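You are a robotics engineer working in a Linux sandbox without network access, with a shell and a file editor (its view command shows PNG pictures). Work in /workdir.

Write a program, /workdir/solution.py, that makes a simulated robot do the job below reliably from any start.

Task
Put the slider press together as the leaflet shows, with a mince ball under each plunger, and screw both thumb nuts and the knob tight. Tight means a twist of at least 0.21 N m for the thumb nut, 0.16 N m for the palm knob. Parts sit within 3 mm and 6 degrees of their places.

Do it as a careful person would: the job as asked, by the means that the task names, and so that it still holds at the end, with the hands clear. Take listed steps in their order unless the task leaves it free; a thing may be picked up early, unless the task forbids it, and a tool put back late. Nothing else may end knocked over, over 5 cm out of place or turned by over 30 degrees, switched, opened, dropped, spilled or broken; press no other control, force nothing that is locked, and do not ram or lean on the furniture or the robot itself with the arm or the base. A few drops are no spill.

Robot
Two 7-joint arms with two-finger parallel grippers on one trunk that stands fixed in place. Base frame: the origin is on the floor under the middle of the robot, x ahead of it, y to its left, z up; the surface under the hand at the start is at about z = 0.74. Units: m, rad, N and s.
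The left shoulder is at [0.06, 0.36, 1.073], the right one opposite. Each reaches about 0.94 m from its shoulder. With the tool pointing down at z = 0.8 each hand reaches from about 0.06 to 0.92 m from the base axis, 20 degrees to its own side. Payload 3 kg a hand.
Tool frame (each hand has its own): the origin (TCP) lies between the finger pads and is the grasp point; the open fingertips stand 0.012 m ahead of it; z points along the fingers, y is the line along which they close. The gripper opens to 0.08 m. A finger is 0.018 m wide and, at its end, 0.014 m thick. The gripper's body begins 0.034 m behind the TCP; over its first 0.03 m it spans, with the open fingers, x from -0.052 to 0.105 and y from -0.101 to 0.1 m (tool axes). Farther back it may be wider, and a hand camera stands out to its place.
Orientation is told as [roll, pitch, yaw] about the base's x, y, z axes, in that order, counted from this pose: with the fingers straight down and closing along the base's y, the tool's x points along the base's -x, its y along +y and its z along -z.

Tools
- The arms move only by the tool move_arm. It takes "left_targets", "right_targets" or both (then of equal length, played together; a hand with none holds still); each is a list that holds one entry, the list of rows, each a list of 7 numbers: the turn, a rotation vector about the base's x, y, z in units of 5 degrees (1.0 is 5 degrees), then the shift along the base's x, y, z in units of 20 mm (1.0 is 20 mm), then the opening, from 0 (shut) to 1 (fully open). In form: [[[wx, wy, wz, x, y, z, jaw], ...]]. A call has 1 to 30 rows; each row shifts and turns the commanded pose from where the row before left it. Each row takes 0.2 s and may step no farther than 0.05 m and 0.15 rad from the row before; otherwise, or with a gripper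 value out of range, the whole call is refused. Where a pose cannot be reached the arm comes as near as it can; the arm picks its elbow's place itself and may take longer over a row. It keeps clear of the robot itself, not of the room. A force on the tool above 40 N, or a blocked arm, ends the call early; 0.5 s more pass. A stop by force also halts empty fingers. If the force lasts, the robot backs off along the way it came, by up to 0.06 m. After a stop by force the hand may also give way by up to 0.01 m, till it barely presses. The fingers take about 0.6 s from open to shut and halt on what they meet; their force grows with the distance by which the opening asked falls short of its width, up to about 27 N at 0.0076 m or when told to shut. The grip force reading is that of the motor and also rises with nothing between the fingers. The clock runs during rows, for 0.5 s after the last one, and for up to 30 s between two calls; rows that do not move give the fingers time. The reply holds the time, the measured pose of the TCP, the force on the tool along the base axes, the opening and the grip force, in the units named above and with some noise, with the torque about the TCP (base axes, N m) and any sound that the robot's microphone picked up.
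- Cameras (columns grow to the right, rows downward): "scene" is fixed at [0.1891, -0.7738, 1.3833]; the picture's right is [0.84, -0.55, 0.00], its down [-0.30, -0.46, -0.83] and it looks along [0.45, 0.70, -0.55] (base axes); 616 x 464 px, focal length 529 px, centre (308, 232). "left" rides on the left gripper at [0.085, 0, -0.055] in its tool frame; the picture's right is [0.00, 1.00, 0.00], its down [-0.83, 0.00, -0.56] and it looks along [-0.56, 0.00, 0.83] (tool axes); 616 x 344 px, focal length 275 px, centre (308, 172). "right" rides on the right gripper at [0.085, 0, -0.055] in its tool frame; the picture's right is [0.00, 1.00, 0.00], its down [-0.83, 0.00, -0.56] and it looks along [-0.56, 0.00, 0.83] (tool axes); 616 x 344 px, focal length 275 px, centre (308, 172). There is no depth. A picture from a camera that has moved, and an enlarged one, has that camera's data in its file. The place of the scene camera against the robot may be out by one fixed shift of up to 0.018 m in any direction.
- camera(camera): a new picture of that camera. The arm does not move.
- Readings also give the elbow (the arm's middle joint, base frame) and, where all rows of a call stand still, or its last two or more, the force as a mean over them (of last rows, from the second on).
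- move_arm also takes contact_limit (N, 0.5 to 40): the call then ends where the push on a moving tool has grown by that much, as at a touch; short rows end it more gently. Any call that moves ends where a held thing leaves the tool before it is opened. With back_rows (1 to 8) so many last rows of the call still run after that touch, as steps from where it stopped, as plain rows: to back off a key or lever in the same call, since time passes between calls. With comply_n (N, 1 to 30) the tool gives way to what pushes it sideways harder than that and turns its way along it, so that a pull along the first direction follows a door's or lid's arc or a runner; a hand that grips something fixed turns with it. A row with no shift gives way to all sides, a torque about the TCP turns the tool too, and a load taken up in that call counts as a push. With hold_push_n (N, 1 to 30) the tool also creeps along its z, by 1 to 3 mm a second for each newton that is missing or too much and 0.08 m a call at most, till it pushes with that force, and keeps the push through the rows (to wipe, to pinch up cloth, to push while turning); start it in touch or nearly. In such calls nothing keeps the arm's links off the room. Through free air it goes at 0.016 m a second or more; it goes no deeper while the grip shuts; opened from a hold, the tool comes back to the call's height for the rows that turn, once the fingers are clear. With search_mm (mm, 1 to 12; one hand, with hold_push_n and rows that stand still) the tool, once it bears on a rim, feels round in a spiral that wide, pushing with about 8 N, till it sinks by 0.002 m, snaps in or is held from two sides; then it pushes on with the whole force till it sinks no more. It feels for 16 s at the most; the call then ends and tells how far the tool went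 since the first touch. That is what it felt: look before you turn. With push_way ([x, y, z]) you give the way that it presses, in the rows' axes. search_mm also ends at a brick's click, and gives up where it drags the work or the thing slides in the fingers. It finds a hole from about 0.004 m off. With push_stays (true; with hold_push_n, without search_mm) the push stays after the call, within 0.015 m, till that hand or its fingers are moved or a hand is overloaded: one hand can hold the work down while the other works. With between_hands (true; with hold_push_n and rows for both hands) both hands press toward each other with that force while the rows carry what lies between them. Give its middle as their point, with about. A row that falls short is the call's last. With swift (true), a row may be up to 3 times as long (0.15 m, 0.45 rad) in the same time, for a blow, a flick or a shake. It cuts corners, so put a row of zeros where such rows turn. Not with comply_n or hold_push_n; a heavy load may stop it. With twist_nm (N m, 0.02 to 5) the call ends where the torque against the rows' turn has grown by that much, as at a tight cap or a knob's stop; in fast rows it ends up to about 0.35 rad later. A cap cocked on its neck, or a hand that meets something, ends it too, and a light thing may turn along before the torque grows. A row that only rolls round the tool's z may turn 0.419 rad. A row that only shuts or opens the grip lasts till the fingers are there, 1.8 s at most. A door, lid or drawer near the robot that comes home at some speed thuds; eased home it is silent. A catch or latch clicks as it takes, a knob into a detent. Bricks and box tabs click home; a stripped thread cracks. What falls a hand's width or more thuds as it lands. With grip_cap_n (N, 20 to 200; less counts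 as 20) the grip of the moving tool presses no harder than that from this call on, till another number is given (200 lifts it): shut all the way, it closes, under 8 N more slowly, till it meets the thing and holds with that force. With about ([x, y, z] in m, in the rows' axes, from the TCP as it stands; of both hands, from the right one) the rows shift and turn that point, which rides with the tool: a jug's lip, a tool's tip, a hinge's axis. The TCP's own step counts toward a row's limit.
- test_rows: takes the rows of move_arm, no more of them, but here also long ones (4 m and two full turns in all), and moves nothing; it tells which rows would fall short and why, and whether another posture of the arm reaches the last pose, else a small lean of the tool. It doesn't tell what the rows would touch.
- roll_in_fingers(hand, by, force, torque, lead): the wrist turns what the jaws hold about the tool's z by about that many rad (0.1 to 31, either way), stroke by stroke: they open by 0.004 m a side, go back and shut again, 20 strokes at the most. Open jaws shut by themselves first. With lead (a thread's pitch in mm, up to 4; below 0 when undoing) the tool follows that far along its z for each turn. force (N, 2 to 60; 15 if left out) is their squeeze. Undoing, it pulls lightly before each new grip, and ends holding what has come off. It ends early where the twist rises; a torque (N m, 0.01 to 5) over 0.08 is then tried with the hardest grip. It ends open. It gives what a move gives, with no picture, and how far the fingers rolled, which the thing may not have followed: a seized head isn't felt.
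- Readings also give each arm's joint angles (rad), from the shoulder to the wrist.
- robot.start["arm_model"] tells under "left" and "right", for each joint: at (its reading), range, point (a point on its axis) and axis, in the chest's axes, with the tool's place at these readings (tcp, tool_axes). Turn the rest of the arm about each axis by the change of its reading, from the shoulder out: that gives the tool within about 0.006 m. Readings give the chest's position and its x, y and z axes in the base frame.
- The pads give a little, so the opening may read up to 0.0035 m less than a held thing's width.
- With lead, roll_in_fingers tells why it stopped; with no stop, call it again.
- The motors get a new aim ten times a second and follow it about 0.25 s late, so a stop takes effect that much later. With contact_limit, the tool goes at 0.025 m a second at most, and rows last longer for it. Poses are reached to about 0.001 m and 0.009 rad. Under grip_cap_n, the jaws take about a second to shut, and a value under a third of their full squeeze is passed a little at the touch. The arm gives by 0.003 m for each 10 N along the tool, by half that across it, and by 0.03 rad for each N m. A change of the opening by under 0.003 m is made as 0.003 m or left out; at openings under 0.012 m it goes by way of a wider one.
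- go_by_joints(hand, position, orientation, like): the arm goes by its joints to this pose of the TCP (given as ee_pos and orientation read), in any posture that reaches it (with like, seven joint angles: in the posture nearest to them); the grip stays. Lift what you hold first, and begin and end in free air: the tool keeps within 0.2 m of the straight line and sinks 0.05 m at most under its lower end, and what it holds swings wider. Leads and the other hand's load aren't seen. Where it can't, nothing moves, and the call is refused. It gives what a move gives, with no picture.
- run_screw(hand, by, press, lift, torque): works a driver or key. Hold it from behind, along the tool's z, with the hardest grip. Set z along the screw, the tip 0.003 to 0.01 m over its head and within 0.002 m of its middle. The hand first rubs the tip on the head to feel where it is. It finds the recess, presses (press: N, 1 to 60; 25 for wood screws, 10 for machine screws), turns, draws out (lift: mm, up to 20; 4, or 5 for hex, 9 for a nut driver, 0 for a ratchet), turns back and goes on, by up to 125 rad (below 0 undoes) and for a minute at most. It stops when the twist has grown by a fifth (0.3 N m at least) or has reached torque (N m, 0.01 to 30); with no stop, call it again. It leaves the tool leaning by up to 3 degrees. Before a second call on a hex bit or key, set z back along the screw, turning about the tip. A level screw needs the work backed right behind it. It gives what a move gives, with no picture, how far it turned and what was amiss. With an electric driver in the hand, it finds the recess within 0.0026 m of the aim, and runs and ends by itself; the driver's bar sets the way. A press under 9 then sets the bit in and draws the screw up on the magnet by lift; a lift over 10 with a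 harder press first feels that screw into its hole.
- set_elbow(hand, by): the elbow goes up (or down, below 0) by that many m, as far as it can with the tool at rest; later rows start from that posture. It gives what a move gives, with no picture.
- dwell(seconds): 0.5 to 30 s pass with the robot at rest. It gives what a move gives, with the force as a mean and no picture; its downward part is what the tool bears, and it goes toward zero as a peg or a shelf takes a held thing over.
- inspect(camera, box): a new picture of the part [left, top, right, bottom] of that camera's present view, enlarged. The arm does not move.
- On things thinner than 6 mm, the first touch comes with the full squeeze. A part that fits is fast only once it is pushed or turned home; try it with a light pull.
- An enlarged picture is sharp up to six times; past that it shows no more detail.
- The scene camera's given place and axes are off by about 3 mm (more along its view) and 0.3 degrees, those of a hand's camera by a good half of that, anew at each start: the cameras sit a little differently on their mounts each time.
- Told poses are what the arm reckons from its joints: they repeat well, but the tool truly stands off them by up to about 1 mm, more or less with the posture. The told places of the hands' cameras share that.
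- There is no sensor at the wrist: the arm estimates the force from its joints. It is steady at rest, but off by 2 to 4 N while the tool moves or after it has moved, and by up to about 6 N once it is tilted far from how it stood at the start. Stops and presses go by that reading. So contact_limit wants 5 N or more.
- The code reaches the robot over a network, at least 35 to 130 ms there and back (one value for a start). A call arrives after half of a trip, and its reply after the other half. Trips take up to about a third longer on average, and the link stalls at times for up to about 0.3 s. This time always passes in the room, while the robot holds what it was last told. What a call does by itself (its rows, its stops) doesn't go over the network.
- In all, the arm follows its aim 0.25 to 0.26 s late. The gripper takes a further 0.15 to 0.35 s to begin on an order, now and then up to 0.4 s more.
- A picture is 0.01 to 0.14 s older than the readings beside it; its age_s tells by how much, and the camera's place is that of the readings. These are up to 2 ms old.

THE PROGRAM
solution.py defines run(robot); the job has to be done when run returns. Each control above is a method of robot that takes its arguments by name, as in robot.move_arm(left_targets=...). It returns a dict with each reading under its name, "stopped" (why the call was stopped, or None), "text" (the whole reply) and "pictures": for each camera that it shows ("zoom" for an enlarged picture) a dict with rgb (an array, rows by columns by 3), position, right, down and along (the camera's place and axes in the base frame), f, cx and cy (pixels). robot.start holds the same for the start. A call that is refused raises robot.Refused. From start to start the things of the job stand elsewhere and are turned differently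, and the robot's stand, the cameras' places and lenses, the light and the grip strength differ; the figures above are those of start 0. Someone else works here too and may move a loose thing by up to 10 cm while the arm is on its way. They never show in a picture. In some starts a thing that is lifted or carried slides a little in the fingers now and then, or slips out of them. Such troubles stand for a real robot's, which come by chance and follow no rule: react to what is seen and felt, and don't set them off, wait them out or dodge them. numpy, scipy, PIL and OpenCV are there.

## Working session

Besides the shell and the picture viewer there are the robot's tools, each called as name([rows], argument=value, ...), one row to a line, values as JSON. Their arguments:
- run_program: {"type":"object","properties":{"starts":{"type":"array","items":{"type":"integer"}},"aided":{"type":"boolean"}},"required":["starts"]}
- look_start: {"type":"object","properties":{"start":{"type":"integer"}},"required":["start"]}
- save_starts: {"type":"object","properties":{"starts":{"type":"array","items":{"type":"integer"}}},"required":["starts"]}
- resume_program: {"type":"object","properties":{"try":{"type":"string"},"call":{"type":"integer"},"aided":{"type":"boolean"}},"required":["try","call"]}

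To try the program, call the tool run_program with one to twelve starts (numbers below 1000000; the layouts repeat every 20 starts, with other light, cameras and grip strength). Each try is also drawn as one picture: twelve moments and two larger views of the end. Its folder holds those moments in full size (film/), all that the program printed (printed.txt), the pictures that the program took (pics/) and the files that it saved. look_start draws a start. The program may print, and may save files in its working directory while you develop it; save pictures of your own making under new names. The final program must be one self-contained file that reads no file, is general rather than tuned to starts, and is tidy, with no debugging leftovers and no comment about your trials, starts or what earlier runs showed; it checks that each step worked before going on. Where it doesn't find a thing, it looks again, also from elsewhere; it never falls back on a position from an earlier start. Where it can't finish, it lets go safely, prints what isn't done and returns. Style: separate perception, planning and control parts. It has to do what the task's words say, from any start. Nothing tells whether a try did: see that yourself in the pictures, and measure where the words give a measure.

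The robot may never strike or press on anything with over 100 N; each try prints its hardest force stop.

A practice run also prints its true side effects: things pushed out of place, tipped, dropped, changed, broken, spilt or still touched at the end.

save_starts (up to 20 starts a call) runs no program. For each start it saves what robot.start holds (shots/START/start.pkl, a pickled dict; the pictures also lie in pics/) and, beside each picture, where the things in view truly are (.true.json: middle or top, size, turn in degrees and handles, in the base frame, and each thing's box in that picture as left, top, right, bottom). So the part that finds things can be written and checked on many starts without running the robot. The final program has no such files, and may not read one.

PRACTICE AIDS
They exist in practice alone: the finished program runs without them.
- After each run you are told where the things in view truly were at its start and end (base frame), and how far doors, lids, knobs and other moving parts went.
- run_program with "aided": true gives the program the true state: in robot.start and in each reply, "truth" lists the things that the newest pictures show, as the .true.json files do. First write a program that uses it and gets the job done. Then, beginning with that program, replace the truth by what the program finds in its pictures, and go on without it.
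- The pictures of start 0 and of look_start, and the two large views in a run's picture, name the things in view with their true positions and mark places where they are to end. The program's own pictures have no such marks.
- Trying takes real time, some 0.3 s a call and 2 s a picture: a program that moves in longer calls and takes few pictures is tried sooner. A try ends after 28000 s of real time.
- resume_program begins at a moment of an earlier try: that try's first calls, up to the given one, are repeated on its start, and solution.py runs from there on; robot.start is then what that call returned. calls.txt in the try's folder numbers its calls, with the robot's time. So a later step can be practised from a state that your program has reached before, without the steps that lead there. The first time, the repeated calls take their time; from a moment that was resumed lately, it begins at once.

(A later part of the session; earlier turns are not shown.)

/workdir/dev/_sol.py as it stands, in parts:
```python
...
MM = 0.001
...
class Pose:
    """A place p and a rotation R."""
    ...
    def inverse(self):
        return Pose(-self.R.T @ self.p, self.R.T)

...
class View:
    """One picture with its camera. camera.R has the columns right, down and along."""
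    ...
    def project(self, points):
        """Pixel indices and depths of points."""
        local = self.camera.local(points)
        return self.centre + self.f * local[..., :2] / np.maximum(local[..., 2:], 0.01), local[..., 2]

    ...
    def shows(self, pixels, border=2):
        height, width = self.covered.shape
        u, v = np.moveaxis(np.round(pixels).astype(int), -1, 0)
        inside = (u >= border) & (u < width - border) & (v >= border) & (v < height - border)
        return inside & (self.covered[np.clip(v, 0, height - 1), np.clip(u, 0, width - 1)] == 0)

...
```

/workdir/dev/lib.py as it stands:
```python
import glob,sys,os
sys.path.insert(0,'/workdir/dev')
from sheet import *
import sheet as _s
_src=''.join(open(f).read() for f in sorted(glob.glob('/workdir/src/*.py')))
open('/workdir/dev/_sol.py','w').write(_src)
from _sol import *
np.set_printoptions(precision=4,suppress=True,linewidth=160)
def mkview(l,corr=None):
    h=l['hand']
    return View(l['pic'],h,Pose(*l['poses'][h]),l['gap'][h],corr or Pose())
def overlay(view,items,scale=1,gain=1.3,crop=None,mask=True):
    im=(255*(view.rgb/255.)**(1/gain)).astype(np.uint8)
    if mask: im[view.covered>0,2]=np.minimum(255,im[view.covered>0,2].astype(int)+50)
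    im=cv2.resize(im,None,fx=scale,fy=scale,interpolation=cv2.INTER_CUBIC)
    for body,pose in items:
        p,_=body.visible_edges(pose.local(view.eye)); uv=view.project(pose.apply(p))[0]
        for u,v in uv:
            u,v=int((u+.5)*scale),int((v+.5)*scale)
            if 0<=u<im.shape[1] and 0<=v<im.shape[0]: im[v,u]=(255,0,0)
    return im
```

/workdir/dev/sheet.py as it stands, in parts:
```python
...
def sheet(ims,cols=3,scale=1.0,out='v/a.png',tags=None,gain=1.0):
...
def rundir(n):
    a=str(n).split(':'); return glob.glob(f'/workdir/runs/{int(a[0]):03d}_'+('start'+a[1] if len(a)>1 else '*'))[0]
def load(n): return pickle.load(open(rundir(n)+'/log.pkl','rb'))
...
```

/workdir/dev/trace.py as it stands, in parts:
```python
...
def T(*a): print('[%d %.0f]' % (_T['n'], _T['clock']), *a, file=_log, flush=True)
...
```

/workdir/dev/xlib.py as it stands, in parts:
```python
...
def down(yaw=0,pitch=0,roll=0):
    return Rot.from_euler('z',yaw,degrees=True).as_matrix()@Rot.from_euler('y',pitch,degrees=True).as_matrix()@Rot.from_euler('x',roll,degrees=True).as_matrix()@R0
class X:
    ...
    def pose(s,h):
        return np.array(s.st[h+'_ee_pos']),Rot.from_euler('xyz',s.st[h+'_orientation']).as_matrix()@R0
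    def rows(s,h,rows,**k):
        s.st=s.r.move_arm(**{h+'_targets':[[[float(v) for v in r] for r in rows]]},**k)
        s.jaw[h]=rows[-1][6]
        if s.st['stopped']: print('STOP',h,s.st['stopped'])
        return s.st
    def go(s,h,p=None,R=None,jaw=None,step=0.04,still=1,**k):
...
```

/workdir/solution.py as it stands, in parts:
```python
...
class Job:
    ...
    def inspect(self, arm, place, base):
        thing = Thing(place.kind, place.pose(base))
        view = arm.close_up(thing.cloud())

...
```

View /workdir/runs/006_start0/film.png

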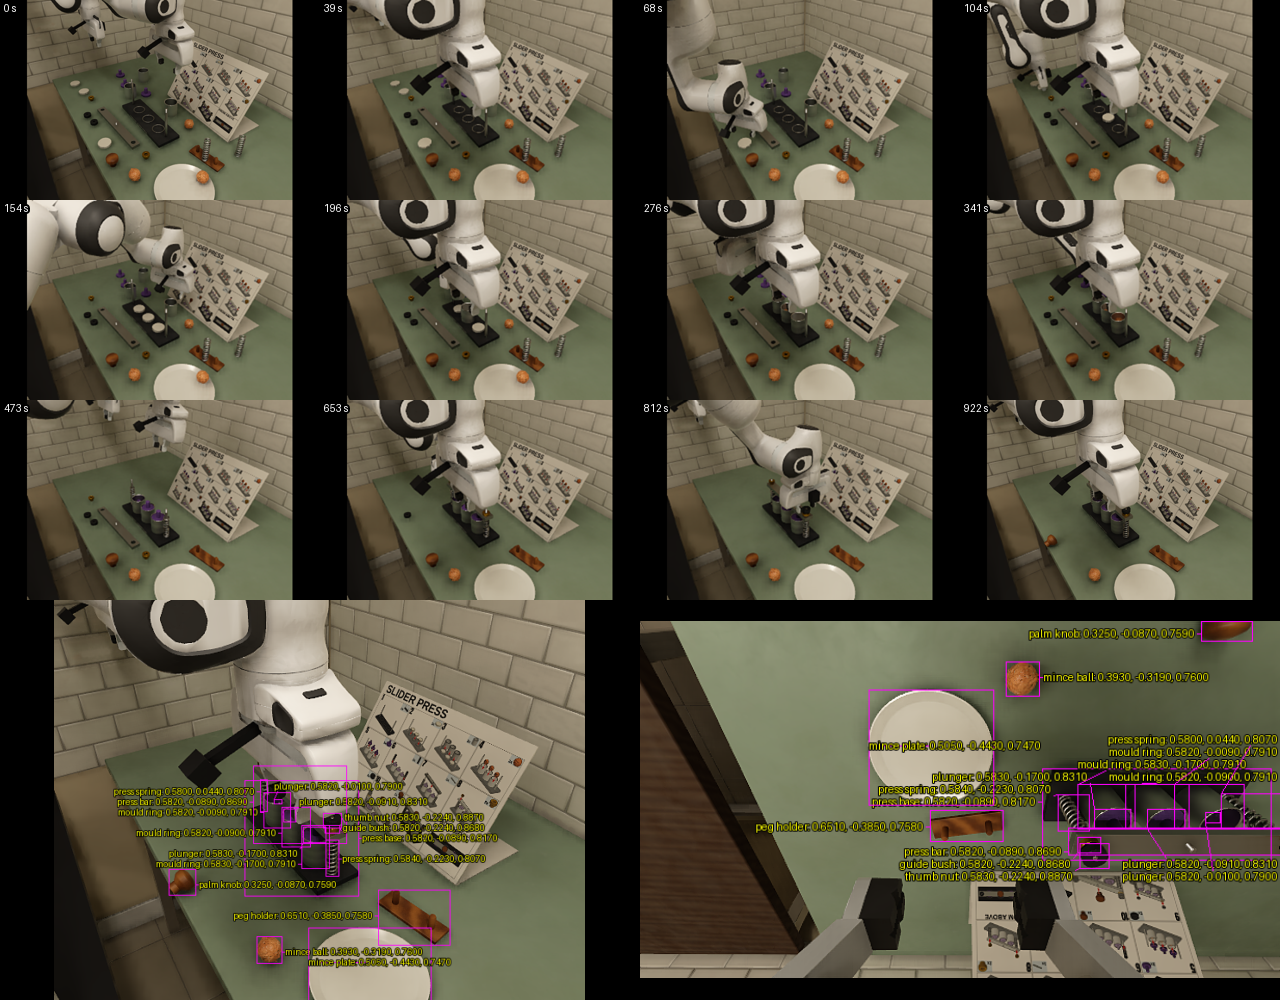

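```bash
cd /workdir; wc -l src/*.py | tail -1; wc runs/006_start0/trace.txt; head -120 runs/006_start0/trace.txt | cut -c1-170
```

```text
 1460 total
  322  4189 22600 runs/006_start0/trace.txt
[41 56] survey base [582.  -89.3 739.6] -89.7 {'disc': 3, 'ring': 3, 'ball': 3, 'plunger': 3, 'spring': 2, 'bar': 1, 'bush': 2, 'nut': 2, 'knob': 1}
[41 56] TAKE lifter disc right [ 369.3 -113.4  740.1] yaw38
[43 68]     fit#0 lifter disc sup0.79 n343 d_tool [-0.3 -0.6  0.8] rot [0. 0. 0.]
[45 71]     move r z15.7 F [ 1.2  0.2 -0.4] Tz-0.02 gap69.1 gf0 
[45 71]     feel False [-0.5 -0.9 -0.1]
[46 71]     fit#1 lifter disc sup0.76 n656 d_tool [ 0.1  0.1 -0.2] rot [0. 0. 0.]
[49 74]     settle [-0.2 -0.1  0. ] [-0.2  0.2  0.2] yaw38
[50 76]     move r z16.0 F [0.6 0.9 0.6] Tz-0.02 gap51.2 gf27 
[52 77]     fit#2 lifter disc sup0.72 n195 d_tool [-0.  -0.3 -0.3] rot [-0.   0.5  0. ]
[52 77] PUT lifter disc 0.0
[56 81]     fit#3 press sup0.79 n2545 d_tool [-0.5  0.  -0.1] rot [-0. -0.  0.]
[57 81]     fit#4 lifter disc sup0.73 n192 d_tool [-0.1  0.2  0.2] rot [ 0.   0.1 -0. ]
[60 84]     settle [0.2 0.6 0.6] [ 0.1  0.2 -0. ] yaw30
[61 85]     move r z34.0 F [0.2 0.2 0.6] Tz-0.07 gap51.2 gf27 stopped in row 2 (right hand): the force on the tool changed by as much as was asked; the commanded pose now
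[61 85]     feel True [-0.1  0.4 -0.1]
[62 87]     move r z34.0 F [0.2 0.2 0.9] Tz-0.07 gap60.2 gf0 
[64 88] TAKE lifter disc left [423.1 309.3 740.2] yaw-7
[67 96]     fit#5 lifter disc sup0.79 n342 d_tool [0.1 0.1 0.7] rot [0. 0. 0.]
[69 98]     move l z16.7 F [ 1.1 -1.2 -0.7] Tz-0.22 gap69.1 gf0 
[69 98]     feel False [ 0.1 -0.4  0.8]
[70 98]     fit#6 lifter disc sup0.77 n661 d_tool [ 0.  -0.1 -0.2] rot [0. 0. 0.]
[73 101]     settle [-0.2 -0.7  0.9] [-0.4  0.2 -0. ] yaw-7
[74 103]     move l z17.1 F [ 0.8 -0.6  0.4] Tz-0.19 gap50.9 gf27 
[76 104]     fit#7 lifter disc sup0.59 n206 d_tool [-0.3 -2.3 -0.4] rot [-0.1  0.6  0. ]
[76 104] PUT lifter disc -0.08
[80 110]     fit#8 press sup0.74 n1209 d_tool [-1.1  0.4 -0.2] rot [-0.  -0.  -0.1]
[81 110]     fit#9 lifter disc sup0.70 n199 d_tool [-1.   1.1  0. ] rot [-0.1 -0.2  0. ]
[84 113]     settle [-0.9 -0.1 -0.5] [-0.3  0.2 -0.5] yaw-67
[85 114]     move l z35.8 F [ 0.6 -0.6 -0.1] Tz-0.16 gap50.9 gf27 stopped in row 2 (left hand): the force on the tool changed by as much as was asked; the commanded pose 
[85 114]     feel True [0.  0.1 0.5]
[86 115]     move l z35.8 F [ 0.4 -1.  -0.2] Tz-0.17 gap61.1 gf0 
[88 116] TAKE lifter disc left [408.4 420.7 740.7] yaw7
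[90 122]     fit#10 lifter disc sup0.80 n342 d_tool [0.3 0.1 1.3] rot [0. 0. 0.]
[92 124]     move l z16.6 F [ 1.1 -1.1 -0.2] Tz-0.20 gap69.1 gf0 
[92 124]     feel False [-0.1  0.6  0.7]
[93 124]     fit#11 lifter disc sup0.86 n657 d_tool [-0.1 -0.1  0. ] rot [0. 0. 0.]
[96 127]     settle [-0.1  0.2  0.3] [0.  0.  0.2] yaw7
[97 129]     move l z16.3 F [ 1.2 -0.8 -0.1] Tz-0.14 gap51.2 gf27 
[99 130]     fit#12 lifter disc sup0.56 n202 d_tool [-0.1 -2.5 -0.9] rot [ 0.2  0.6 -0. ]
[99 130] PUT lifter disc 0.08
[103 138]     fit#13 press sup0.70 n1027 d_tool [-1.4  0.5  0.2] rot [ 0.   0.  -0.3]
[104 138]     fit#14 lifter disc sup0.70 n202 d_tool [-2.   1.   1.2] rot [-0.1 -1.3  0. ]
[107 141]     settle [ 0.3 -0.3  0. ] [0.  0.1 0.2] yaw-45
[108 142]     move l z35.2 F [ 1.1 -0.7  0.3] Tz0.00 gap51.2 gf28 
[108 142]     feel False [0.3 0.8 0.9]
[109 143]     move l z35.3 F [ 1.2 -0.7  0.5] Tz0.00 gap61.1 gf0 
[111 144] TAKE mould ring right [700.7 -91.9 738.3] yaw22
[114 154]     fit#15 mould ring sup0.75 n475 d_tool [-0.1  0.5  0.5] rot [0. 0. 0.]
[116 158]     move r z55.9 F [ 2.4 -0.1  2.3] Tz0.12 gap76.2 gf0 
[116 158]     feel False [ 0.2 -0.7  0.1]
[117 158]     fit#16 mould ring sup0.67 n855 d_tool [ 0.2 -0.1 -1.1] rot [0. 0. 0.]
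[120 160]     settle [-0.2 -0.7 -0. ] [ 0.2 -0.5 -0.1] yaw22
[121 162]     move r z57.2 F [1.5 1.2 0. ] Tz0.13 gap60.2 gf26 
[123 163]     fit#17 mould ring sup0.66 n272 d_tool [-0.8  0.1  0.7] rot [-0.5  0.3 -0. ]
[123 163] PUT mould ring 0.0
[127 167]     fit#18 press sup0.89 n589 d_tool [-0.5  0.1  0. ] rot [-0.  0. -0.]
[128 167]     fit#19 mould ring sup0.75 n271 d_tool [-0.1  0.   0.1] rot [ 0.3  0.  -0. ]
[131 170]     settle [0.1 0.1 0.1] [0.3 0.2 0.1] yaw30
[132 171]     move r z75.1 F [0.2 0.5 1.3] Tz0.19 gap60.2 gf27 stopped in row 4 (right hand): the force on the tool changed by as much as was asked; the commanded pose no
[132 171]     feel True [0.  0.2 1.3]
[133 173]     move r z75.2 F [-0.5  1.2 -0.5] Tz0.17 gap67.8 gf0 
[135 174] TAKE mould ring left [754.4 252.2 739.1] yaw-7
[138 183]     fit#20 mould ring sup0.74 n475 d_tool [-0.3  0.2  0.9] rot [0. 0. 0.]
[140 186]     move l z57.0 F [ 1.1 -0.8  1.2] Tz-0.11 gap76.2 gf0 
[140 186]     feel False [0.4 0.5 0.8]
[141 186]     fit#21 mould ring sup0.74 n858 d_tool [-0.  -0.1 -0.2] rot [0. 0. 0.]
[144 188]     settle [ 0.1  1.  -0.1] [-0.  -0.2  0.1] yaw-7
[145 190]     move l z56.3 F [-0.2 -0.8 -0.3] Tz-0.17 gap59.8 gf27 
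[147 191]     fit#22 mould ring sup0.67 n265 d_tool [-0.5 -2.4  0.3] rot [ 0.1  0.3 -0. ]
[147 191] PUT mould ring -0.08
[151 197]     fit#23 press sup0.88 n721 d_tool [-1.3  0.6 -0.5] rot [-0.   0.  -0.3]
[152 197]     fit#24 mould ring sup0.83 n260 d_tool [-1.1  1.5 -0.5] rot [-0. -0.  0.]
[155 200]     settle [-0.2  0.4  0.4] [0.1 0.1 0. ] yaw-60
[156 201]     move l z74.4 F [-1.1  1.6  1.5] Tz-0.16 gap59.8 gf27 
[156 201]     feel False [0.3 0.2 0.4]
[157 203]     move l z74.4 F [ 0.3 -1.4 -0.5] Tz-0.13 gap67.8 gf0 
[159 205] TAKE mould ring right [613.9 139.1 739. ] yaw38
[162 216]     fit#25 mould ring sup0.80 n476 d_tool [0.3 1.1 0.2] rot [0. 0. 0.]
[164 219]     move r z56.5 F [ 0.   0.8 -0.1] Tz-0.03 gap76.2 gf0 
[164 219]     feel False [-0.4 -0.1 -0.3]
[165 219]     fit#26 mould ring sup0.73 n871 d_tool [-0.2  0.   0.3] rot [0. 0. 0.]
[168 222]     settle [ 0.2 -0.9 -0.1] [0.3 0.  0.3] yaw38
[169 223]     move r z56.5 F [ 1.2  1.4 -1.7] Tz-0.10 gap59.2 gf27 
[171 224]     fit#27 mould ring sup0.67 n254 d_tool [-1.   0.4  0.3] rot [-0.5  0.4 -0. ]
[171 224] PUT mould ring 0.08
[175 230]     fit#28 press sup0.87 n742 d_tool [-0.5 -0.6  0.2] rot [-0.  0. -0.]
[176 230]     fit#29 mould ring sup0.75 n253 d_tool [-0.2 -0.5 -0.2] rot [ 0.2  0.  -0. ]
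[179 233]     settle [0.6 0.4 0.4] [0.2 0.1 0.3] yaw60
[180 235]     move r z74.7 F [-0.4  1.1  1.3] Tz0.04 gap59.2 gf27 
[180 235]     feel False [ 0.  -0.3  1.4]
[181 236]     move r z74.7 F [ 0.   1.5 -1. ] Tz0.02 gap68.2 gf0 
[183 238] TAKE mince ball right [ 575.4 -453.4  739. ] yaw-98
[185 244]     fit#30 mince ball sup0.75 n82 d_tool [-4.3 -5.2 -0.5] rot [0. 0. 0.]
[187 247]     move r z26.2 F [0.3 2.  0. ] Tz0.08 gap57.0 gf0 
[187 247]     feel False [-0.3  0.4 -0.3]
[188 247]     fit#31 mince ball sup0.55 n214 d_tool [-0.   1.2 -0.6] rot [0. 0. 0.]
[191 250]     settle [ 0.5  0.6 -0.1] [-0.  -0.1  0.2] yaw-98
[192 251]     move r z27.0 F [0.3 2.1 1.7] Tz0.00 gap40.0 gf6 
[194 252]     fit#32 mince ball sup0.70 n70 d_tool [-0.6  1.8  0.8] rot [ 0.  0. -0.]
[194 252] PUT mince ball 0.0
[198 260]     fit#33 press sup0.86 n873 d_tool [-0.3  0.3 -1.8] rot [0. 0. 0.]
[199 260]     fit#34 mince ball sup0.62 n71 d_tool [ 0.2 -0.1  0.6] rot [-0.   0.5 -0. ]
[202 262]     settle [ 0.1 -0.6 -0.3] [0.  0.  0.4] yaw30
[203 264]     move r z96.3 F [-0.7 -0.2  0. ] Tz0.14 gap40.0 gf4 
[203 264]     feel False [-0.6  1.3 -0.5]
[204 265]     move r z96.4 F [-0.5 -0.2  0.3] Tz0.10 gap49.0 gf0 
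[206 266] TAKE mince ball left [ 393.  -320.3  740.3] yaw-68
[209 276]     fit#35 mince ball sup0.56 n52 d_tool [-1.   0.3 -0.1] rot [0. 0. 0.]
[211 277]     move l z359.7 F [-0.8 -0.9  0. ] Tz-0.29 gap57.0 gf0 
[212 278]     move l z359.6 F [-0.7 -0.9 -0.1] Tz-0.28 gap57.0 gf0 
[213 279]     move l z359.6 F [-0.6 -1.   0.1] Tz-0.29 gap57.0 gf0 
[213 279]     feel False [ -1.1  85.4 332.1]
[214 279]     fit#36 mince ball sup0.51 n108 d_tool [-0.1 -0.2  0. ] rot [0. 0. 0.]
[217 282]     settle [ -1.   85.6 332.2] [ 0.3 -0.   8. ] yaw-68
[218 283]     move l z359.6 F [-0.8 -1.   0. ] Tz-0.28 gap37.8 gf0 
[220 284]     fit#37 mince ball sup0.18 n47 d_tool [ 2.  -3.   1.4] rot [ 0.  -0.3  0. ]
[220 284] PUT mince ball -0.08
[225 292]     fit#38 press sup0.86 n788 d_tool [-2.2 -0.8 -1.7] rot [0. 0. 0.]
[226 292]     fit#39 mince ball sup0.46 n48 d_tool [2.3 0.6 0.9] rot [0.  0.1 0. ]
[229 294]     settle [-0.1  0.   0.2] [-0.  -0.2 -0.3] yaw-45
```

```bash
cd /workdir; sed -n '121,400p' runs/006_start0/trace.txt | grep -v -E "settle|feel False|gf0 $" | sed -e 's/rot \[0. 0. 0.\]//' -e 's/: the force on the tool changed.*//' | cut -c1-330 | tail -n +28
```

```text
[304 379] TAKE plunger left [638.1 253.2 740.1] yaw-7
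[306 383]     fit#55 plunger sup0.68 n440 d_tool [ 0.5 -0.2 -0.4] 
[309 386]     fit#56 plunger sup0.71 n797 d_tool [-0.1  0.   0.2] 
[313 390]     move l z35.3 F [ 0.5 -0.8 -0.2] Tz-0.29 gap17.3 gf27 
[315 391]     fit#57 plunger sup0.73 n249 d_tool [-0.4 -2.  -0. ] rot [-0.1 -0.5 -0. ]
[315 391] PUT plunger 0.08
[319 397]     fit#58 press sup0.86 n711 d_tool [-2.1 -0.2 -1.3] 
[320 397]     fit#59 plunger sup0.75 n234 d_tool [-0.7  0.9 -0.1] rot [-0.1  0.1  0. ]
[324 401]     move l z107.5 F [-0.2 -0.1 -0.5] Tz-0.11 gap17.3 gf27 
[327 404] TAKE spring right [ 637.5 -391.   742.8] yaw-0
[330 413]     fit#60 spring sup0.57 n380 d_tool [-0.3 -0.3 -0.6] rot [-0.   0.  -9.7]
[330 413]     fit#61 spring sup0.59 n395 d_tool [-1.3 -0.1 -0.4] rot [ 0. -0.  2.]
[330 413]     fit#62 spring sup0.61 n407 d_tool [-3.5  0.3  0.5] rot [ 0.  -0.   5.3]
[330 413]     fit#63 spring sup0.58 n383 d_tool [ 0.1 -0.4  1.1] rot [ -0.    0.  -21.2]
[333 416]     fit#64 spring sup0.55 n892 d_tool [-0.2 -0.   0.9] rot [-0.  -0.  15.9]
[337 419]     move r z100.8 F [-1.   0.9  0.8] Tz-0.01 gap24.0 gf27 
[339 421]     fit#65 spring sup0.52 n461 d_tool [-2.6  0.4 -2.1] rot [ -0.3   0.7 -15.3]
[339 421] PUT spring -0.135
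[343 427]     fit#66 press sup0.73 n464 d_tool [-0.2  0.4  0. ] 
[344 427]     fit#67 spring sup0.53 n460 d_tool [ 0.5 -0.1  1.4] rot [-0.4  0.4 -4.6]
[348 436]     move r z124.7 F [0.  1.3 1. ] Tz0.07 gap24.0 gf27 
[351 439] TAKE spring right [ 757.5 -439.8  740.6] yaw-7
[353 443]     fit#68 spring sup0.56 n398 d_tool [-0.8  0.8 -0. ] rot [  0.1   0.1 -29.9]
[353 443]     fit#69 spring sup0.56 n406 d_tool [-1.6  1.3  0.3] rot [-0.  -0.   9.2]
[353 443]     fit#70 spring sup0.52 n403 d_tool [-3.5  1.   1.4] rot [  0.1   0.  -15.5]
[353 443]     fit#71 spring sup0.59 n384 d_tool [0.7 0.8 0.1] rot [  0.1   0.  -17.9]
[356 446]     fit#72 spring sup0.58 n843 d_tool [-0.8 -0.4  0.5] rot [ -0.1  -0.1 -27.2]
[360 450]     move r z98.6 F [-1.5  0.3  0.9] Tz-0.08 gap24.3 gf27 
[362 451]     fit#73 spring sup0.58 n444 d_tool [ 0.1  0.3 -0.2] rot [-0.6 -0.4 -7.2]
[362 451] PUT spring 0.135
[366 457]     fit#74 press sup0.86 n452 d_tool [-1.3  0.1  0. ] 
[367 457]     fit#75 spring sup0.64 n434 d_tool [-0.5 -1.1  0. ] rot [ 0.1 -0.5 -4.4]
[371 466]     move r z123.8 F [0.8 1.1 0.3] Tz0.01 gap24.3 gf27 
[374 469] MISHAP no hand can take a press bar to its place
[395 488] survey base [582.  -92.3 739.5] -89.7 {'disc': 0, 'ring': 0, 'ball': 0, 'plunger': 0, 'spring': 0, 'bar': 1, 'bush': 2, 'nut': 2, 'knob': 1}
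[395 488] MISHAP no hand can take a press bar to its place
[416 514] survey base [582.3 -89.4 739.5] -89.7 {'disc': 0, 'ring': 0, 'ball': 0, 'plunger': 0, 'spring': 0, 'bar': 1, 'bush': 2, 'nut': 2, 'knob': 1}
[416 514] TAKE press bar left [451.6 -42.7 739.1] yaw-86
[418 525]     fit#76 press bar sup0.98 n286 d_tool [-4.1  1.1  0.5] rot [-0.   0.  -0.2]
[421 528]     fit#77 press bar sup0.94 n386 d_tool [ 0.9 -0.1 -0.5] rot [-0.  0. -0.]
[425 533]     move l z13.5 F [-0.7 -1.8 -0.3] Tz-0.17 gap35.8 gf27 
[427 534]     fit#78 press bar sup0.75 n69 d_tool [-0.2 -0.3 -0.1] rot [-0.2  0.1 -0. ]
[427 534] PUT press bar 0
[431 539]     fit#79 press sup0.95 n108 d_tool [-2.6  0.6 -0.6] rot [ 0.  -0.  -0.2]
[432 539]     fit#80 press bar sup0.71 n66 d_tool [-0.8  0.4 -0.8] rot [-0.  -0.8 -0. ]
[436 545]     move l z129.4 F [ 0.5 -1.5 -1.3] Tz-0.24 gap35.8 gf27 
[439 547] TAKE guide bush right [431.  213.5 739.3] yaw60
[442 558]     fit#81 guide bush sup0.80 n163 d_tool [-0.9  1.4  0.7] 
[445 561]     fit#82 guide bush sup0.74 n341 d_tool [ 0.4 -0.1 -0.8] 
[449 566]     move r z24.9 F [ 0.6 -0.1  0.1] Tz0.01 gap27.2 gf27 
[451 567]     fit#83 guide bush sup0.79 n116 d_tool [-1.4  0.2  0.6] rot [-0.5 -0.8  0. ]
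[451 567] PUT guide bush -0.135
[455 572]     fit#84 press sup0.80 n88 d_tool [ 0.3  0.4 -0. ] 
[456 572]     fit#85 guide bush sup0.78 n116 d_tool [-0.2 -0.6  0.5] rot [-0.2 -0.   0. ]
[460 577]     move r z151.6 F [-0.7  0.4 -1.9] Tz-0.04 gap27.2 gf27 stopped in row 8 (right hand)
[460 577]     feel True [ 0.   0.7 10.2]
[463 580] TAKE guide bush right [ 469.  -262.6  738.8] yaw15
[465 584]     fit#86 guide bush sup0.84 n165 d_tool [-1.1 -0.2  0. ] 
[468 586]     fit#87 guide bush sup0.78 n343 d_tool [ 0.1  0.1 -0.5] 
[472 591]     move r z24.3 F [ 2.1 -0.1 -1.1] Tz0.12 gap27.2 gf26 
[474 592]     fit#88 guide bush sup0.72 n117 d_tool [-0.9 -0.4  0.6] rot [-0.1 -0.7 -0. ]
[474 592] PUT guide bush 0.135
[478 596]     fit#89 press sup0.71 n88 d_tool [-0.6 -0.   0. ] 
[479 596]     fit#90 guide bush sup0.79 n115 d_tool [-0.5 -0.5  0.4] rot [ 0.1 -0.   0. ]
[483 602]     move r z142.5 F [ 0.4  1.5 -0.3] Tz-0.02 gap27.2 gf26 stopped in row 9 (right hand)
[483 602]     feel True [-0.1 -0.1  1.7]
[486 605] TAKE thumb nut left [378.4  26.5 739.8] yaw-45
[489 613]     fit#91 thumb nut sup0.83 n169 d_tool [-0.  -0.2  0.4] 
[492 616]     fit#92 thumb nut sup0.79 n338 d_tool [ 0.6 -0.  -0.8] 
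[494 619]     move l z16.0 F [-0.1 -0.2 -0.2] Tz-0.11 gap30.7 gf27 
[496 620]     fit#93 thumb nut sup0.89 n94 d_tool [-3.  -1.3  1.7] rot [-0.  -1.3 -0. ]
[496 620] PUT thumb nut -0.135
[500 625]     fit#94 press sup0.66 n77 d_tool [-1.1 -0.7 -0.2] 
[501 625]     fit#95 thumb nut sup0.88 n96 d_tool [ 0.2 -0.5  0.1] rot [-0.1 -0.2  0. ]
[505 630]     move l z171.0 F [ 0.3 -0.8  0.1] Tz-0.12 gap30.7 gf27 stopped in row 2 (left hand)
[505 630]     feel True [ 0.6 -0.4  1.4]
[506 653]     roll l z167.8 F [-1.2  0.1 -0.2] Tz-0.20 gap0.0 gf7 the grip shut on nothing fingers rolled: 3.84 strokes: 2
[509 655] TAKE thumb nut right [371.   93.2 739.6] yaw52
[512 666]     fit#96 thumb nut sup0.88 n169 d_tool [-1.2  1.   1. ] 
[515 668]     fit#97 thumb nut sup0.80 n338 d_tool [ 0.7  0.1 -0.9] 
[519 673]     move r z15.5 F [0.8 0.6 1.4] Tz0.10 gap31.4 gf27 
[521 674]     fit#98 thumb nut sup0.92 n96 d_tool [-2.7 -0.2  1.4] rot [-0.1 -1.3  0. ]
[521 674] PUT thumb nut 0.135
[525 680]     fit#99 press sup0.85 n79 d_tool [-0.6 -0.2 -0.6] 
[526 680]     fit#100 thumb nut sup0.88 n97 d_tool [-0.4 -0.1  0.3] rot [-0. -0.  0.]
[530 684]     move r z170.8 F [1.8 1.2 0.4] Tz0.00 gap31.4 gf27 
[531 748]     roll r z167.6 F [-0.2  0.7 -0.3] Tz-0.07 gap49.0 gf0  fingers rolled: 17.453 strokes: 7
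[532 812]     roll r z164.7 F [0.9 2.1 2. ] Tz-0.14 gap47.4 gf0  fingers rolled: 15.708 strokes: 6
[533 858]     roll r z163.1 F [ 1.3  0.2 -1.3] Tz0.19 gap47.4 gf0 the twist at the wrist rose to the torque asked for fingers rolled: 6.353 strokes: 5
[536 861] TAKE palm knob left [ 354.8 -214.8  740.8] yaw-60
[539 870]     fit#101 palm knob sup0.48 n20 d_tool [1.  3.3 0. ] 
[542 875]     fit#102 palm knob sup0.27 n140 d_tool [ 2.  -0.8 -0.1] 
[546 880]     move l z34.0 F [ 0.7 -1.4  0.6] Tz-0.12 gap40.6 gf27 
[548 881]     fit#103 palm knob sup0.21 n99 d_tool [-3.7 -5.  -2.5] rot [-0.1 -0.5  0. ]
[548 881] PUT palm knob 0
[552 886]     fit#104 press sup0.67 n36 d_tool [-0.6  0.2 -0. ] 
[553 886]     fit#105 palm knob sup0.55 n95 d_tool [-3.6  3.8 -4.4] rot [ 0.8 -0.7 -0. ]
[557 890]     move l z170.0 F [ 0.9 -2.2  0. ] Tz-0.21 gap40.6 gf27 
[558 915]     roll l z166.2 F [ 0.9 -1.   0.2] Tz-0.15 gap0.0 gf5 the grip shut on nothing heard: thud fingers rolled: 3.84 strokes: 2
[562 922] END
```

```bash
cd /workdir; cat > dev/fits.py <<'E'
from lib import *
def loadfits(run): return pickle.load(open(rundir(run)+'/fits.pkl','rb'))
def img(v): return cv2.imdecode(v['jpg'],1)
def toview(v):
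    R=v['cam'][1]; P=dict(rgb=img(v),position=v['cam'][0],right=R[:,0],down=R[:,1],along=R[:,2],f=v['f'],cx=v['centre'][0]+.5,cy=v['centre'][1]+.5)
    w=View(P,v['hand'],Pose(*v['tool']),0.08,Pose()); w.covered=np.unpackbits(v['cov']).reshape(w.covered.shape); return w
if __name__=='__main__':
    D=loadfits(sys.argv[1]); ims=[];tags=[]
    for i in eval(sys.argv[2]):
        f=D['fits'][i]
        for vi,pts in list(zip(f['views'],f['pts']))[-int(sys.argv[5]) if len(sys.argv)>5 else 0:]:
            w=toview(D['views'][vi]); im=(255*(w.rgb/255.)**(1/1.3)).astype(np.uint8)
            uv=w.project(pts)[0]
            for u,v in uv[w.shows(uv)]: cv2.circle(im,(int(round(u)),int(round(v))),1,(255,0,0),-1)
            ims.append(im); tags.append(f"#{i} {f['name']}")
    sheet(ims,int(sys.argv[3]) if len(sys.argv)>3 else 3,float(sys.argv[4]) if len(sys.argv)>4 else .7,tags=tags)
E
cat > dev/t.py <<'E'
from fits import *
D=loadfits(6); np.set_printoptions(precision=2)
for v in D['views'][7:30]:
    m=Pose(*v['tool']).inverse()@Pose(*v['cam']); print(v['call'],v['hand'],m.p/MM,m.R[:,2]*57.3)
E
python3 dev/t.py
```

```text
70 left [ 83.21  -1.13 -54.39] [-32.17  -0.2   47.41]
76 left [ 83.15  -1.79 -54.53] [-32.12  -0.17  47.45]
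80 left [ 82.28  -0.14 -53.78] [-32.24  -0.21  47.37]
80 left [ 82.26  -0.61 -54.49] [-32.19  -0.2   47.4 ]
81 left [ 82.39  -0.66 -54.48] [-32.18  -0.21  47.41]
90 left [ 83.64  -1.96 -54.12] [-32.19  -0.15  47.4 ]
93 left [ 84.    -1.77 -54.29] [-32.14  -0.14  47.44]
99 left [ 83.83  -1.84 -54.69] [-32.16  -0.15  47.42]
103 left [ 83.41  -0.16 -53.21] [-32.11  -0.17  47.46]
103 left [ 82.29  -0.83 -54.64] [-32.15  -0.16  47.43]
104 left [ 82.36  -0.9  -54.14] [-32.14  -0.16  47.44]
114 right [ 85.67  -0.12 -55.  ] [-32.16   0.11  47.42]
117 right [ 85.2   -0.08 -55.41] [-32.16   0.08  47.42]
123 right [ 85.14   0.13 -55.44] [-32.13   0.09  47.45]
127 right [ 85.39  -0.   -55.85] [-32.17   0.11  47.42]
127 right [ 85.37   0.28 -55.2 ] [-32.19   0.01  47.41]
128 right [ 85.37   0.28 -55.3 ] [-32.19   0.01  47.4 ]
138 left [ 83.24  -1.56 -54.12] [-32.1   -0.17  47.46]
141 left [ 83.2   -1.66 -54.23] [-32.11  -0.19  47.46]
147 left [ 83.38  -1.62 -54.24] [-32.16  -0.17  47.42]
151 left [ 82.26  -0.32 -54.86] [-32.12  -0.21  47.45]
151 left [ 82.19  -0.2  -54.39] [-32.21  -0.21  47.39]
152 left [ 82.19  -0.2  -54.59] [-32.22  -0.22  47.39]
```

```bash
cd /workdir
cat > dev/e4.py <<'E'
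def run(robot):
    np.set_printoptions(precision=2,suppress=True,linewidth=200)
    x=X(robot); h='left'; NOM=np.array([0.085,0,-0.055])
    def st(tag,ref):
        p,R=x.pose(h); P=robot.inspect(camera=h,box=[0,0,103,58])['pictures']['zoom']
        print(tag,(p-ref)*1e3,'cam',(P['position']-R@NOM-ref)*1e3)
    def dw():
        x.st=robot.dwell(seconds=0.5)
    for tgt,yaw in [((0.58,-0.17,0.95),-60),((0.42,0.31,0.85),0)]:
        ref=np.array(tgt); x.go(h,[*tgt[:2],1.0],down(yaw),still=0); x.go(h,ref,down(yaw),still=0); st('arr',ref)
        dw(); st('dw',ref); dw(); st('dw',ref)
        x.rows(h,[[0]*6+[1]]); st('zero',ref)
        for k in range(5):
            x.rows(h,[[0,0,0,0.015,0,0,1]]); st('x+.3',ref)
        for k in range(5):
            x.rows(h,[[0,0,0,-0.015,0,0,1]]); st('x-.3',ref)
        x.rows(h,[[0,0,0,0,0.05,0,1]]+[[0]*6+[1]]*5); st('y+1 long',ref)
        x.rows(h,[[0,0,0,0,-0.05,0,1]]+[[0]*6+[1]]*5); st('y-1 long',ref)
        x.rows(h,[[0,0,0,0,0,-0.1,1]]*5); st('z-10',ref)
        x.rows(h,[[0,0,0,0,0,-0.1,1]]*5,contact_limit=6); st('z-10 cl',ref);dw(); st('dw',ref)
        x.go(h,[*tgt[:2],1.0])
E
cat dev/xlib.py dev/e4.py > solution.py
```

```text
(no output)
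```

run_program(starts=[0])

```text
start 0: the program ran to its end; ended at 57 s after 80 calls; force stops 0; side effects: none; picture: runs/007_start0/film.png
truly, at the start (base frame, m): press base middle [0.583, -0.089, 0.817], turned -89.0 degrees; lifter disc middle [0.37, -0.113, 0.746], turned -137.0 degrees; mould ring middle [0.701, -0.091, 0.773], turned 113.0 degrees; mince ball middle [0.393, -0.319, 0.76], turned -161.0 degrees; plunger middle [0.638, 0.255, 0.761], turned -70.0 degrees; lifter disc middle [0.408, 0.423, 0.746], turned 173.0 degrees; mould ring middle [0.614, 0.141, 0.773], turned -178.0 degrees; mince ball middle [0.571, -0.452, 0.766], turned -55.0 degrees; plunger middle [0.687, 0.111, 0.761], turned 86.0 degrees; lifter disc middle [0.423, 0.311, 0.746], turned 36.0 degrees; mould ring middle [0.754, 0.254, 0.773], turned -163.0 degrees; mince ball middle [0.708, -0.216, 0.76], turned 104.0 degrees; plunger middle [0.665, 0.379, 0.761], turned -107.0 degrees; press bar middle [0.452, -0.042, 0.753], turned -86.0 degrees; press spring middle [0.759, -0.438, 0.789], turned -14.0 degrees; guide bush middle [0.47, -0.262, 0.75], turned -72.0 degrees
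truly, at the end (base frame, m): press base middle [0.583, -0.089, 0.817], turned -89.0 degrees; lifter disc middle [0.37, -0.113, 0.746], turned -137.0 degrees; mould ring middle [0.701, -0.091, 0.773], turned 113.0 degrees; mince ball middle [0.393, -0.319, 0.76], turned -161.0 degrees; plunger middle [0.638, 0.255, 0.761], turned -70.0 degrees; lifter disc middle [0.408, 0.423, 0.746], turned 173.0 degrees; mould ring middle [0.614, 0.141, 0.773], turned -178.0 degrees; mince ball middle [0.571, -0.452, 0.766], turned -55.0 degrees; plunger middle [0.687, 0.111, 0.761], turned 86.0 degrees; lifter disc middle [0.423, 0.311, 0.746], turned 36.0 degrees; mould ring middle [0.754, 0.254, 0.773], turned -163.0 degrees; mince ball middle [0.708, -0.216, 0.76], turned 104.0 degrees; plunger middle [0.665, 0.379, 0.761], turned -107.0 degrees; press bar middle [0.452, -0.042, 0.753], turned -86.0 degrees; press spring middle [0.759, -0.438, 0.789], turned -14.0 degrees; guide bush middle [0.47, -0.262, 0.75], turned -72.0 degrees
arr [-16.3 103.4  53.7] cam [-15.76 101.48  52.97]
dw [-16.4 103.4  53.7] cam [-15.76 101.48  52.97]
dw [-16.4 103.4  53.7] cam [-15.76 101.48  52.97]
zero [-16.4 103.4  53.7] cam [-15.76 101.48  52.97]
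x+.3 [-16.4 103.4  53.7] cam [-15.76 101.48  52.97]
x+.3 [-15.5 102.8  53.6] cam [-15.05 100.64  53.04]
x+.3 [-15.4 102.8  53.6] cam [-14.93 100.7   53.31]
x+.3 [-14.9 103.6  53.5] cam [-14.59 101.8   53.34]
x+.3 [-15.1 103.4  53.6] cam [-14.59 101.8   53.34]
x-.3 [-15.1 103.4  53.6] cam [-14.59 101.8   53.34]
x-.3 [-15.1 103.4  53.6] cam [-14.59 101.8   53.34]
x-.3 [-15.1 103.4  53.6] cam [-14.59 101.8   53.34]
x-.3 [-15.1 103.4  53.6] cam [-14.59 101.8   53.34]
x-.3 [-16.4 103.1  53.8] cam [-16.24 101.48  53.59]
y+1 long [-15.9 103.9  53.9] cam [-15.58 102.12  53.3 ]
y-1 long [-15.9 103.9  53.9] cam [-15.58 102.12  53.3 ]
z-10 [-16.1 103.4  43.9] cam [-15.51 101.45  43.3 ]
z-10 cl [-16.  103.6  37.7] cam [-15.71 101.59  37.37]
dw [-15.9 103.6  37.8] cam [-15.61 101.59  37.37]
STOP left stopped in row 10 (left hand): the arm was blocked (forearm on something outside); the commanded pose is now the measured one
arr [-0.4  0.3  0.3] cam [ 0.49 -2.11 -0.27]
dw [ 0.1 -0.2  0.4] cam [ 0.39 -2.06 -0.17]
dw [ 0.  -0.3  0.3] cam [ 0.39 -2.16 -0.17]
zero [ 0.  -0.3  0.3] cam [ 0.39 -2.06 -0.17]
x+.3 [ 0.  -0.3  0.3] cam [ 0.39 -2.06 -0.17]
x+.3 [ 0.  -0.3  0.3] cam [ 0.39 -2.06 -0.17]
x+.3 [ 0.9 -0.2  0.6] cam [ 1.29 -2.16  0.03]
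x+.3 [ 0.8 -0.1  0.6] cam [ 1.29 -2.06  0.03]
x+.3 [ 0.8 -0.1  0.6] cam [ 1.29 -2.06  0.03]
x-.3 [ 0.8 -0.1  0.6] cam [ 1.29 -2.06  0.03]
x-.3 [ 0.8 -0.1  0.6] cam [ 1.29 -2.06  0.03]
x-.3 [ 0.8 -0.1  0.6] cam [ 1.29 -2.06  0.03]
x-.3 [ 0.8 -0.1  0.6] cam [ 1.29 -2.06  0.03]
x-.3 [0.  0.5 0.8] cam [ 0.19 -1.46  0.03]
y+1 long [0.  0.4 0.8] cam [ 0.19 -1.56  0.13]
y-1 long [0.  0.4 0.8] cam [ 0.19 -1.56  0.13]
z-10 [ 0.   0.  -9.3] cam [ 0.19 -1.86 -9.87]
z-10 cl [ -0.4   0.1 -20. ] cam [ -0.01  -1.66 -20.07]
dw [ -0.4   0.2 -20. ] cam [ -0.01  -1.66 -20.17]
STOP left stopped in row 4 (left hand): the arm was blocked (forearm on something outside); the commanded pose is now the measured one
```

```bash
cd /workdir; cat runs/007_start0/printed.txt | head -24
```

```text
arr [-16.3 103.4  53.7] cam [-15.76 101.48  52.97]
dw [-16.4 103.4  53.7] cam [-15.76 101.48  52.97]
dw [-16.4 103.4  53.7] cam [-15.76 101.48  52.97]
zero [-16.4 103.4  53.7] cam [-15.76 101.48  52.97]
x+.3 [-16.4 103.4  53.7] cam [-15.76 101.48  52.97]
x+.3 [-15.5 102.8  53.6] cam [-15.05 100.64  53.04]
x+.3 [-15.4 102.8  53.6] cam [-14.93 100.7   53.31]
x+.3 [-14.9 103.6  53.5] cam [-14.59 101.8   53.34]
x+.3 [-15.1 103.4  53.6] cam [-14.59 101.8   53.34]
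x-.3 [-15.1 103.4  53.6] cam [-14.59 101.8   53.34]
x-.3 [-15.1 103.4  53.6] cam [-14.59 101.8   53.34]
x-.3 [-15.1 103.4  53.6] cam [-14.59 101.8   53.34]
x-.3 [-15.1 103.4  53.6] cam [-14.59 101.8   53.34]
x-.3 [-16.4 103.1  53.8] cam [-16.24 101.48  53.59]
y+1 long [-15.9 103.9  53.9] cam [-15.58 102.12  53.3 ]
y-1 long [-15.9 103.9  53.9] cam [-15.58 102.12  53.3 ]
z-10 [-16.1 103.4  43.9] cam [-15.51 101.45  43.3 ]
z-10 cl [-16.  103.6  37.7] cam [-15.71 101.59  37.37]
dw [-15.9 103.6  37.8] cam [-15.61 101.59  37.37]
STOP left stopped in row 10 (left hand): the arm was blocked (forearm on something outside); the commanded pose is now the measured one
arr [-0.4  0.3  0.3] cam [ 0.49 -2.11 -0.27]
dw [ 0.1 -0.2  0.4] cam [ 0.39 -2.06 -0.17]
dw [ 0.  -0.3  0.3] cam [ 0.39 -2.16 -0.17]
zero [ 0.  -0.3  0.3] cam [ 0.39 -2.06 -0.17]
```

```bash
cd /workdir; ls runs/007_start0/film; python3 - <<'E'
import cv2,glob,numpy as np
fs=sorted(glob.glob('/workdir/runs/007_start0/film/*.png')+glob.glob('/workdir/runs/007_start0/film/*.jpg'))
ims=[cv2.imread(f) for f in fs]; print([i.shape for i in ims][:3])
cv2.imwrite('/workdir/v/a.png',np.hstack([cv2.resize(ims[k],(500,376)) for k in (3,7,11)]))
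E
```

```text
00_0s.png
01_6s.png
02_11s.png
03_17s.png
04_23s.png
05_31s.png
06_31s.png
07_36s.png
08_42s.png
09_48s.png
10_53s.png
11_57s.png
[(400, 640, 3), (400, 640, 3), (400, 640, 3)]
```

View /workdir/v/a.png

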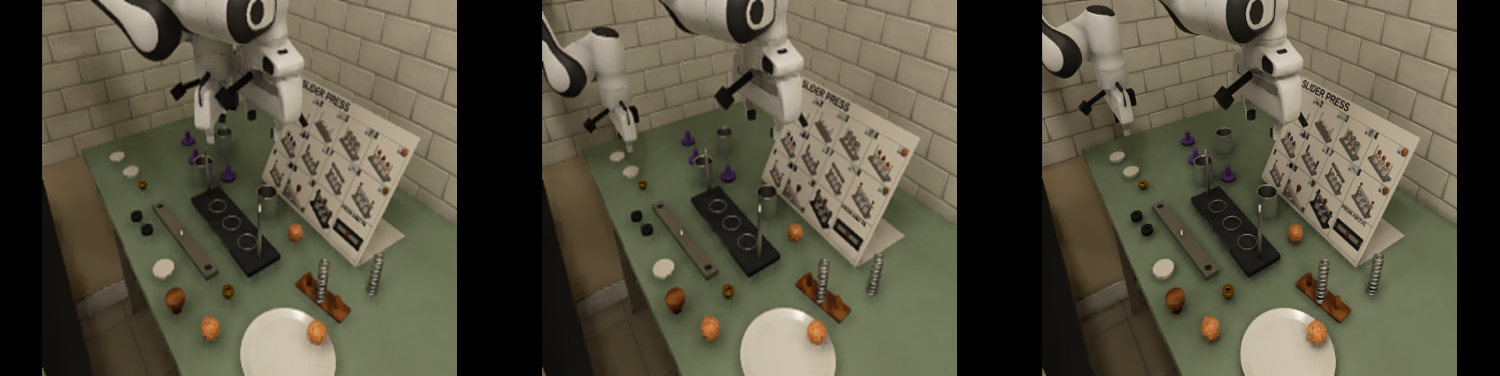

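```bash
cd /workdir
python3 dev/fits.py 6 "[93,83,102,94,104,67]" 2 1 1; python3 - <<'E'
import pickle,numpy as np
from scipy.spatial.transform import Rotation as R
o=[]
for s in range(20):
    S=pickle.load(open(f'/workdir/shots/{s}/start.pkl','rb'))
    for h in('left','right'):
        M=R.from_euler('xyz',S[h+'_orientation']).as_matrix()@np.diag([-1,1,-1]); P=S['pictures'][h]
        o.append([*(M.T@(P['position']-S[h+'_ee_pos'])*1e3),*(M.T@P['along'])])
o=np.array(o); np.set_printoptions(precision=4,suppress=True); print(o.mean(0),o.std(0))
E
```

```text
[ 85.168    0.0977 -54.7477  -0.5621  -0.       0.8271] [0.8988 1.1648 0.1982 0.0008 0.0008 0.0005]
```

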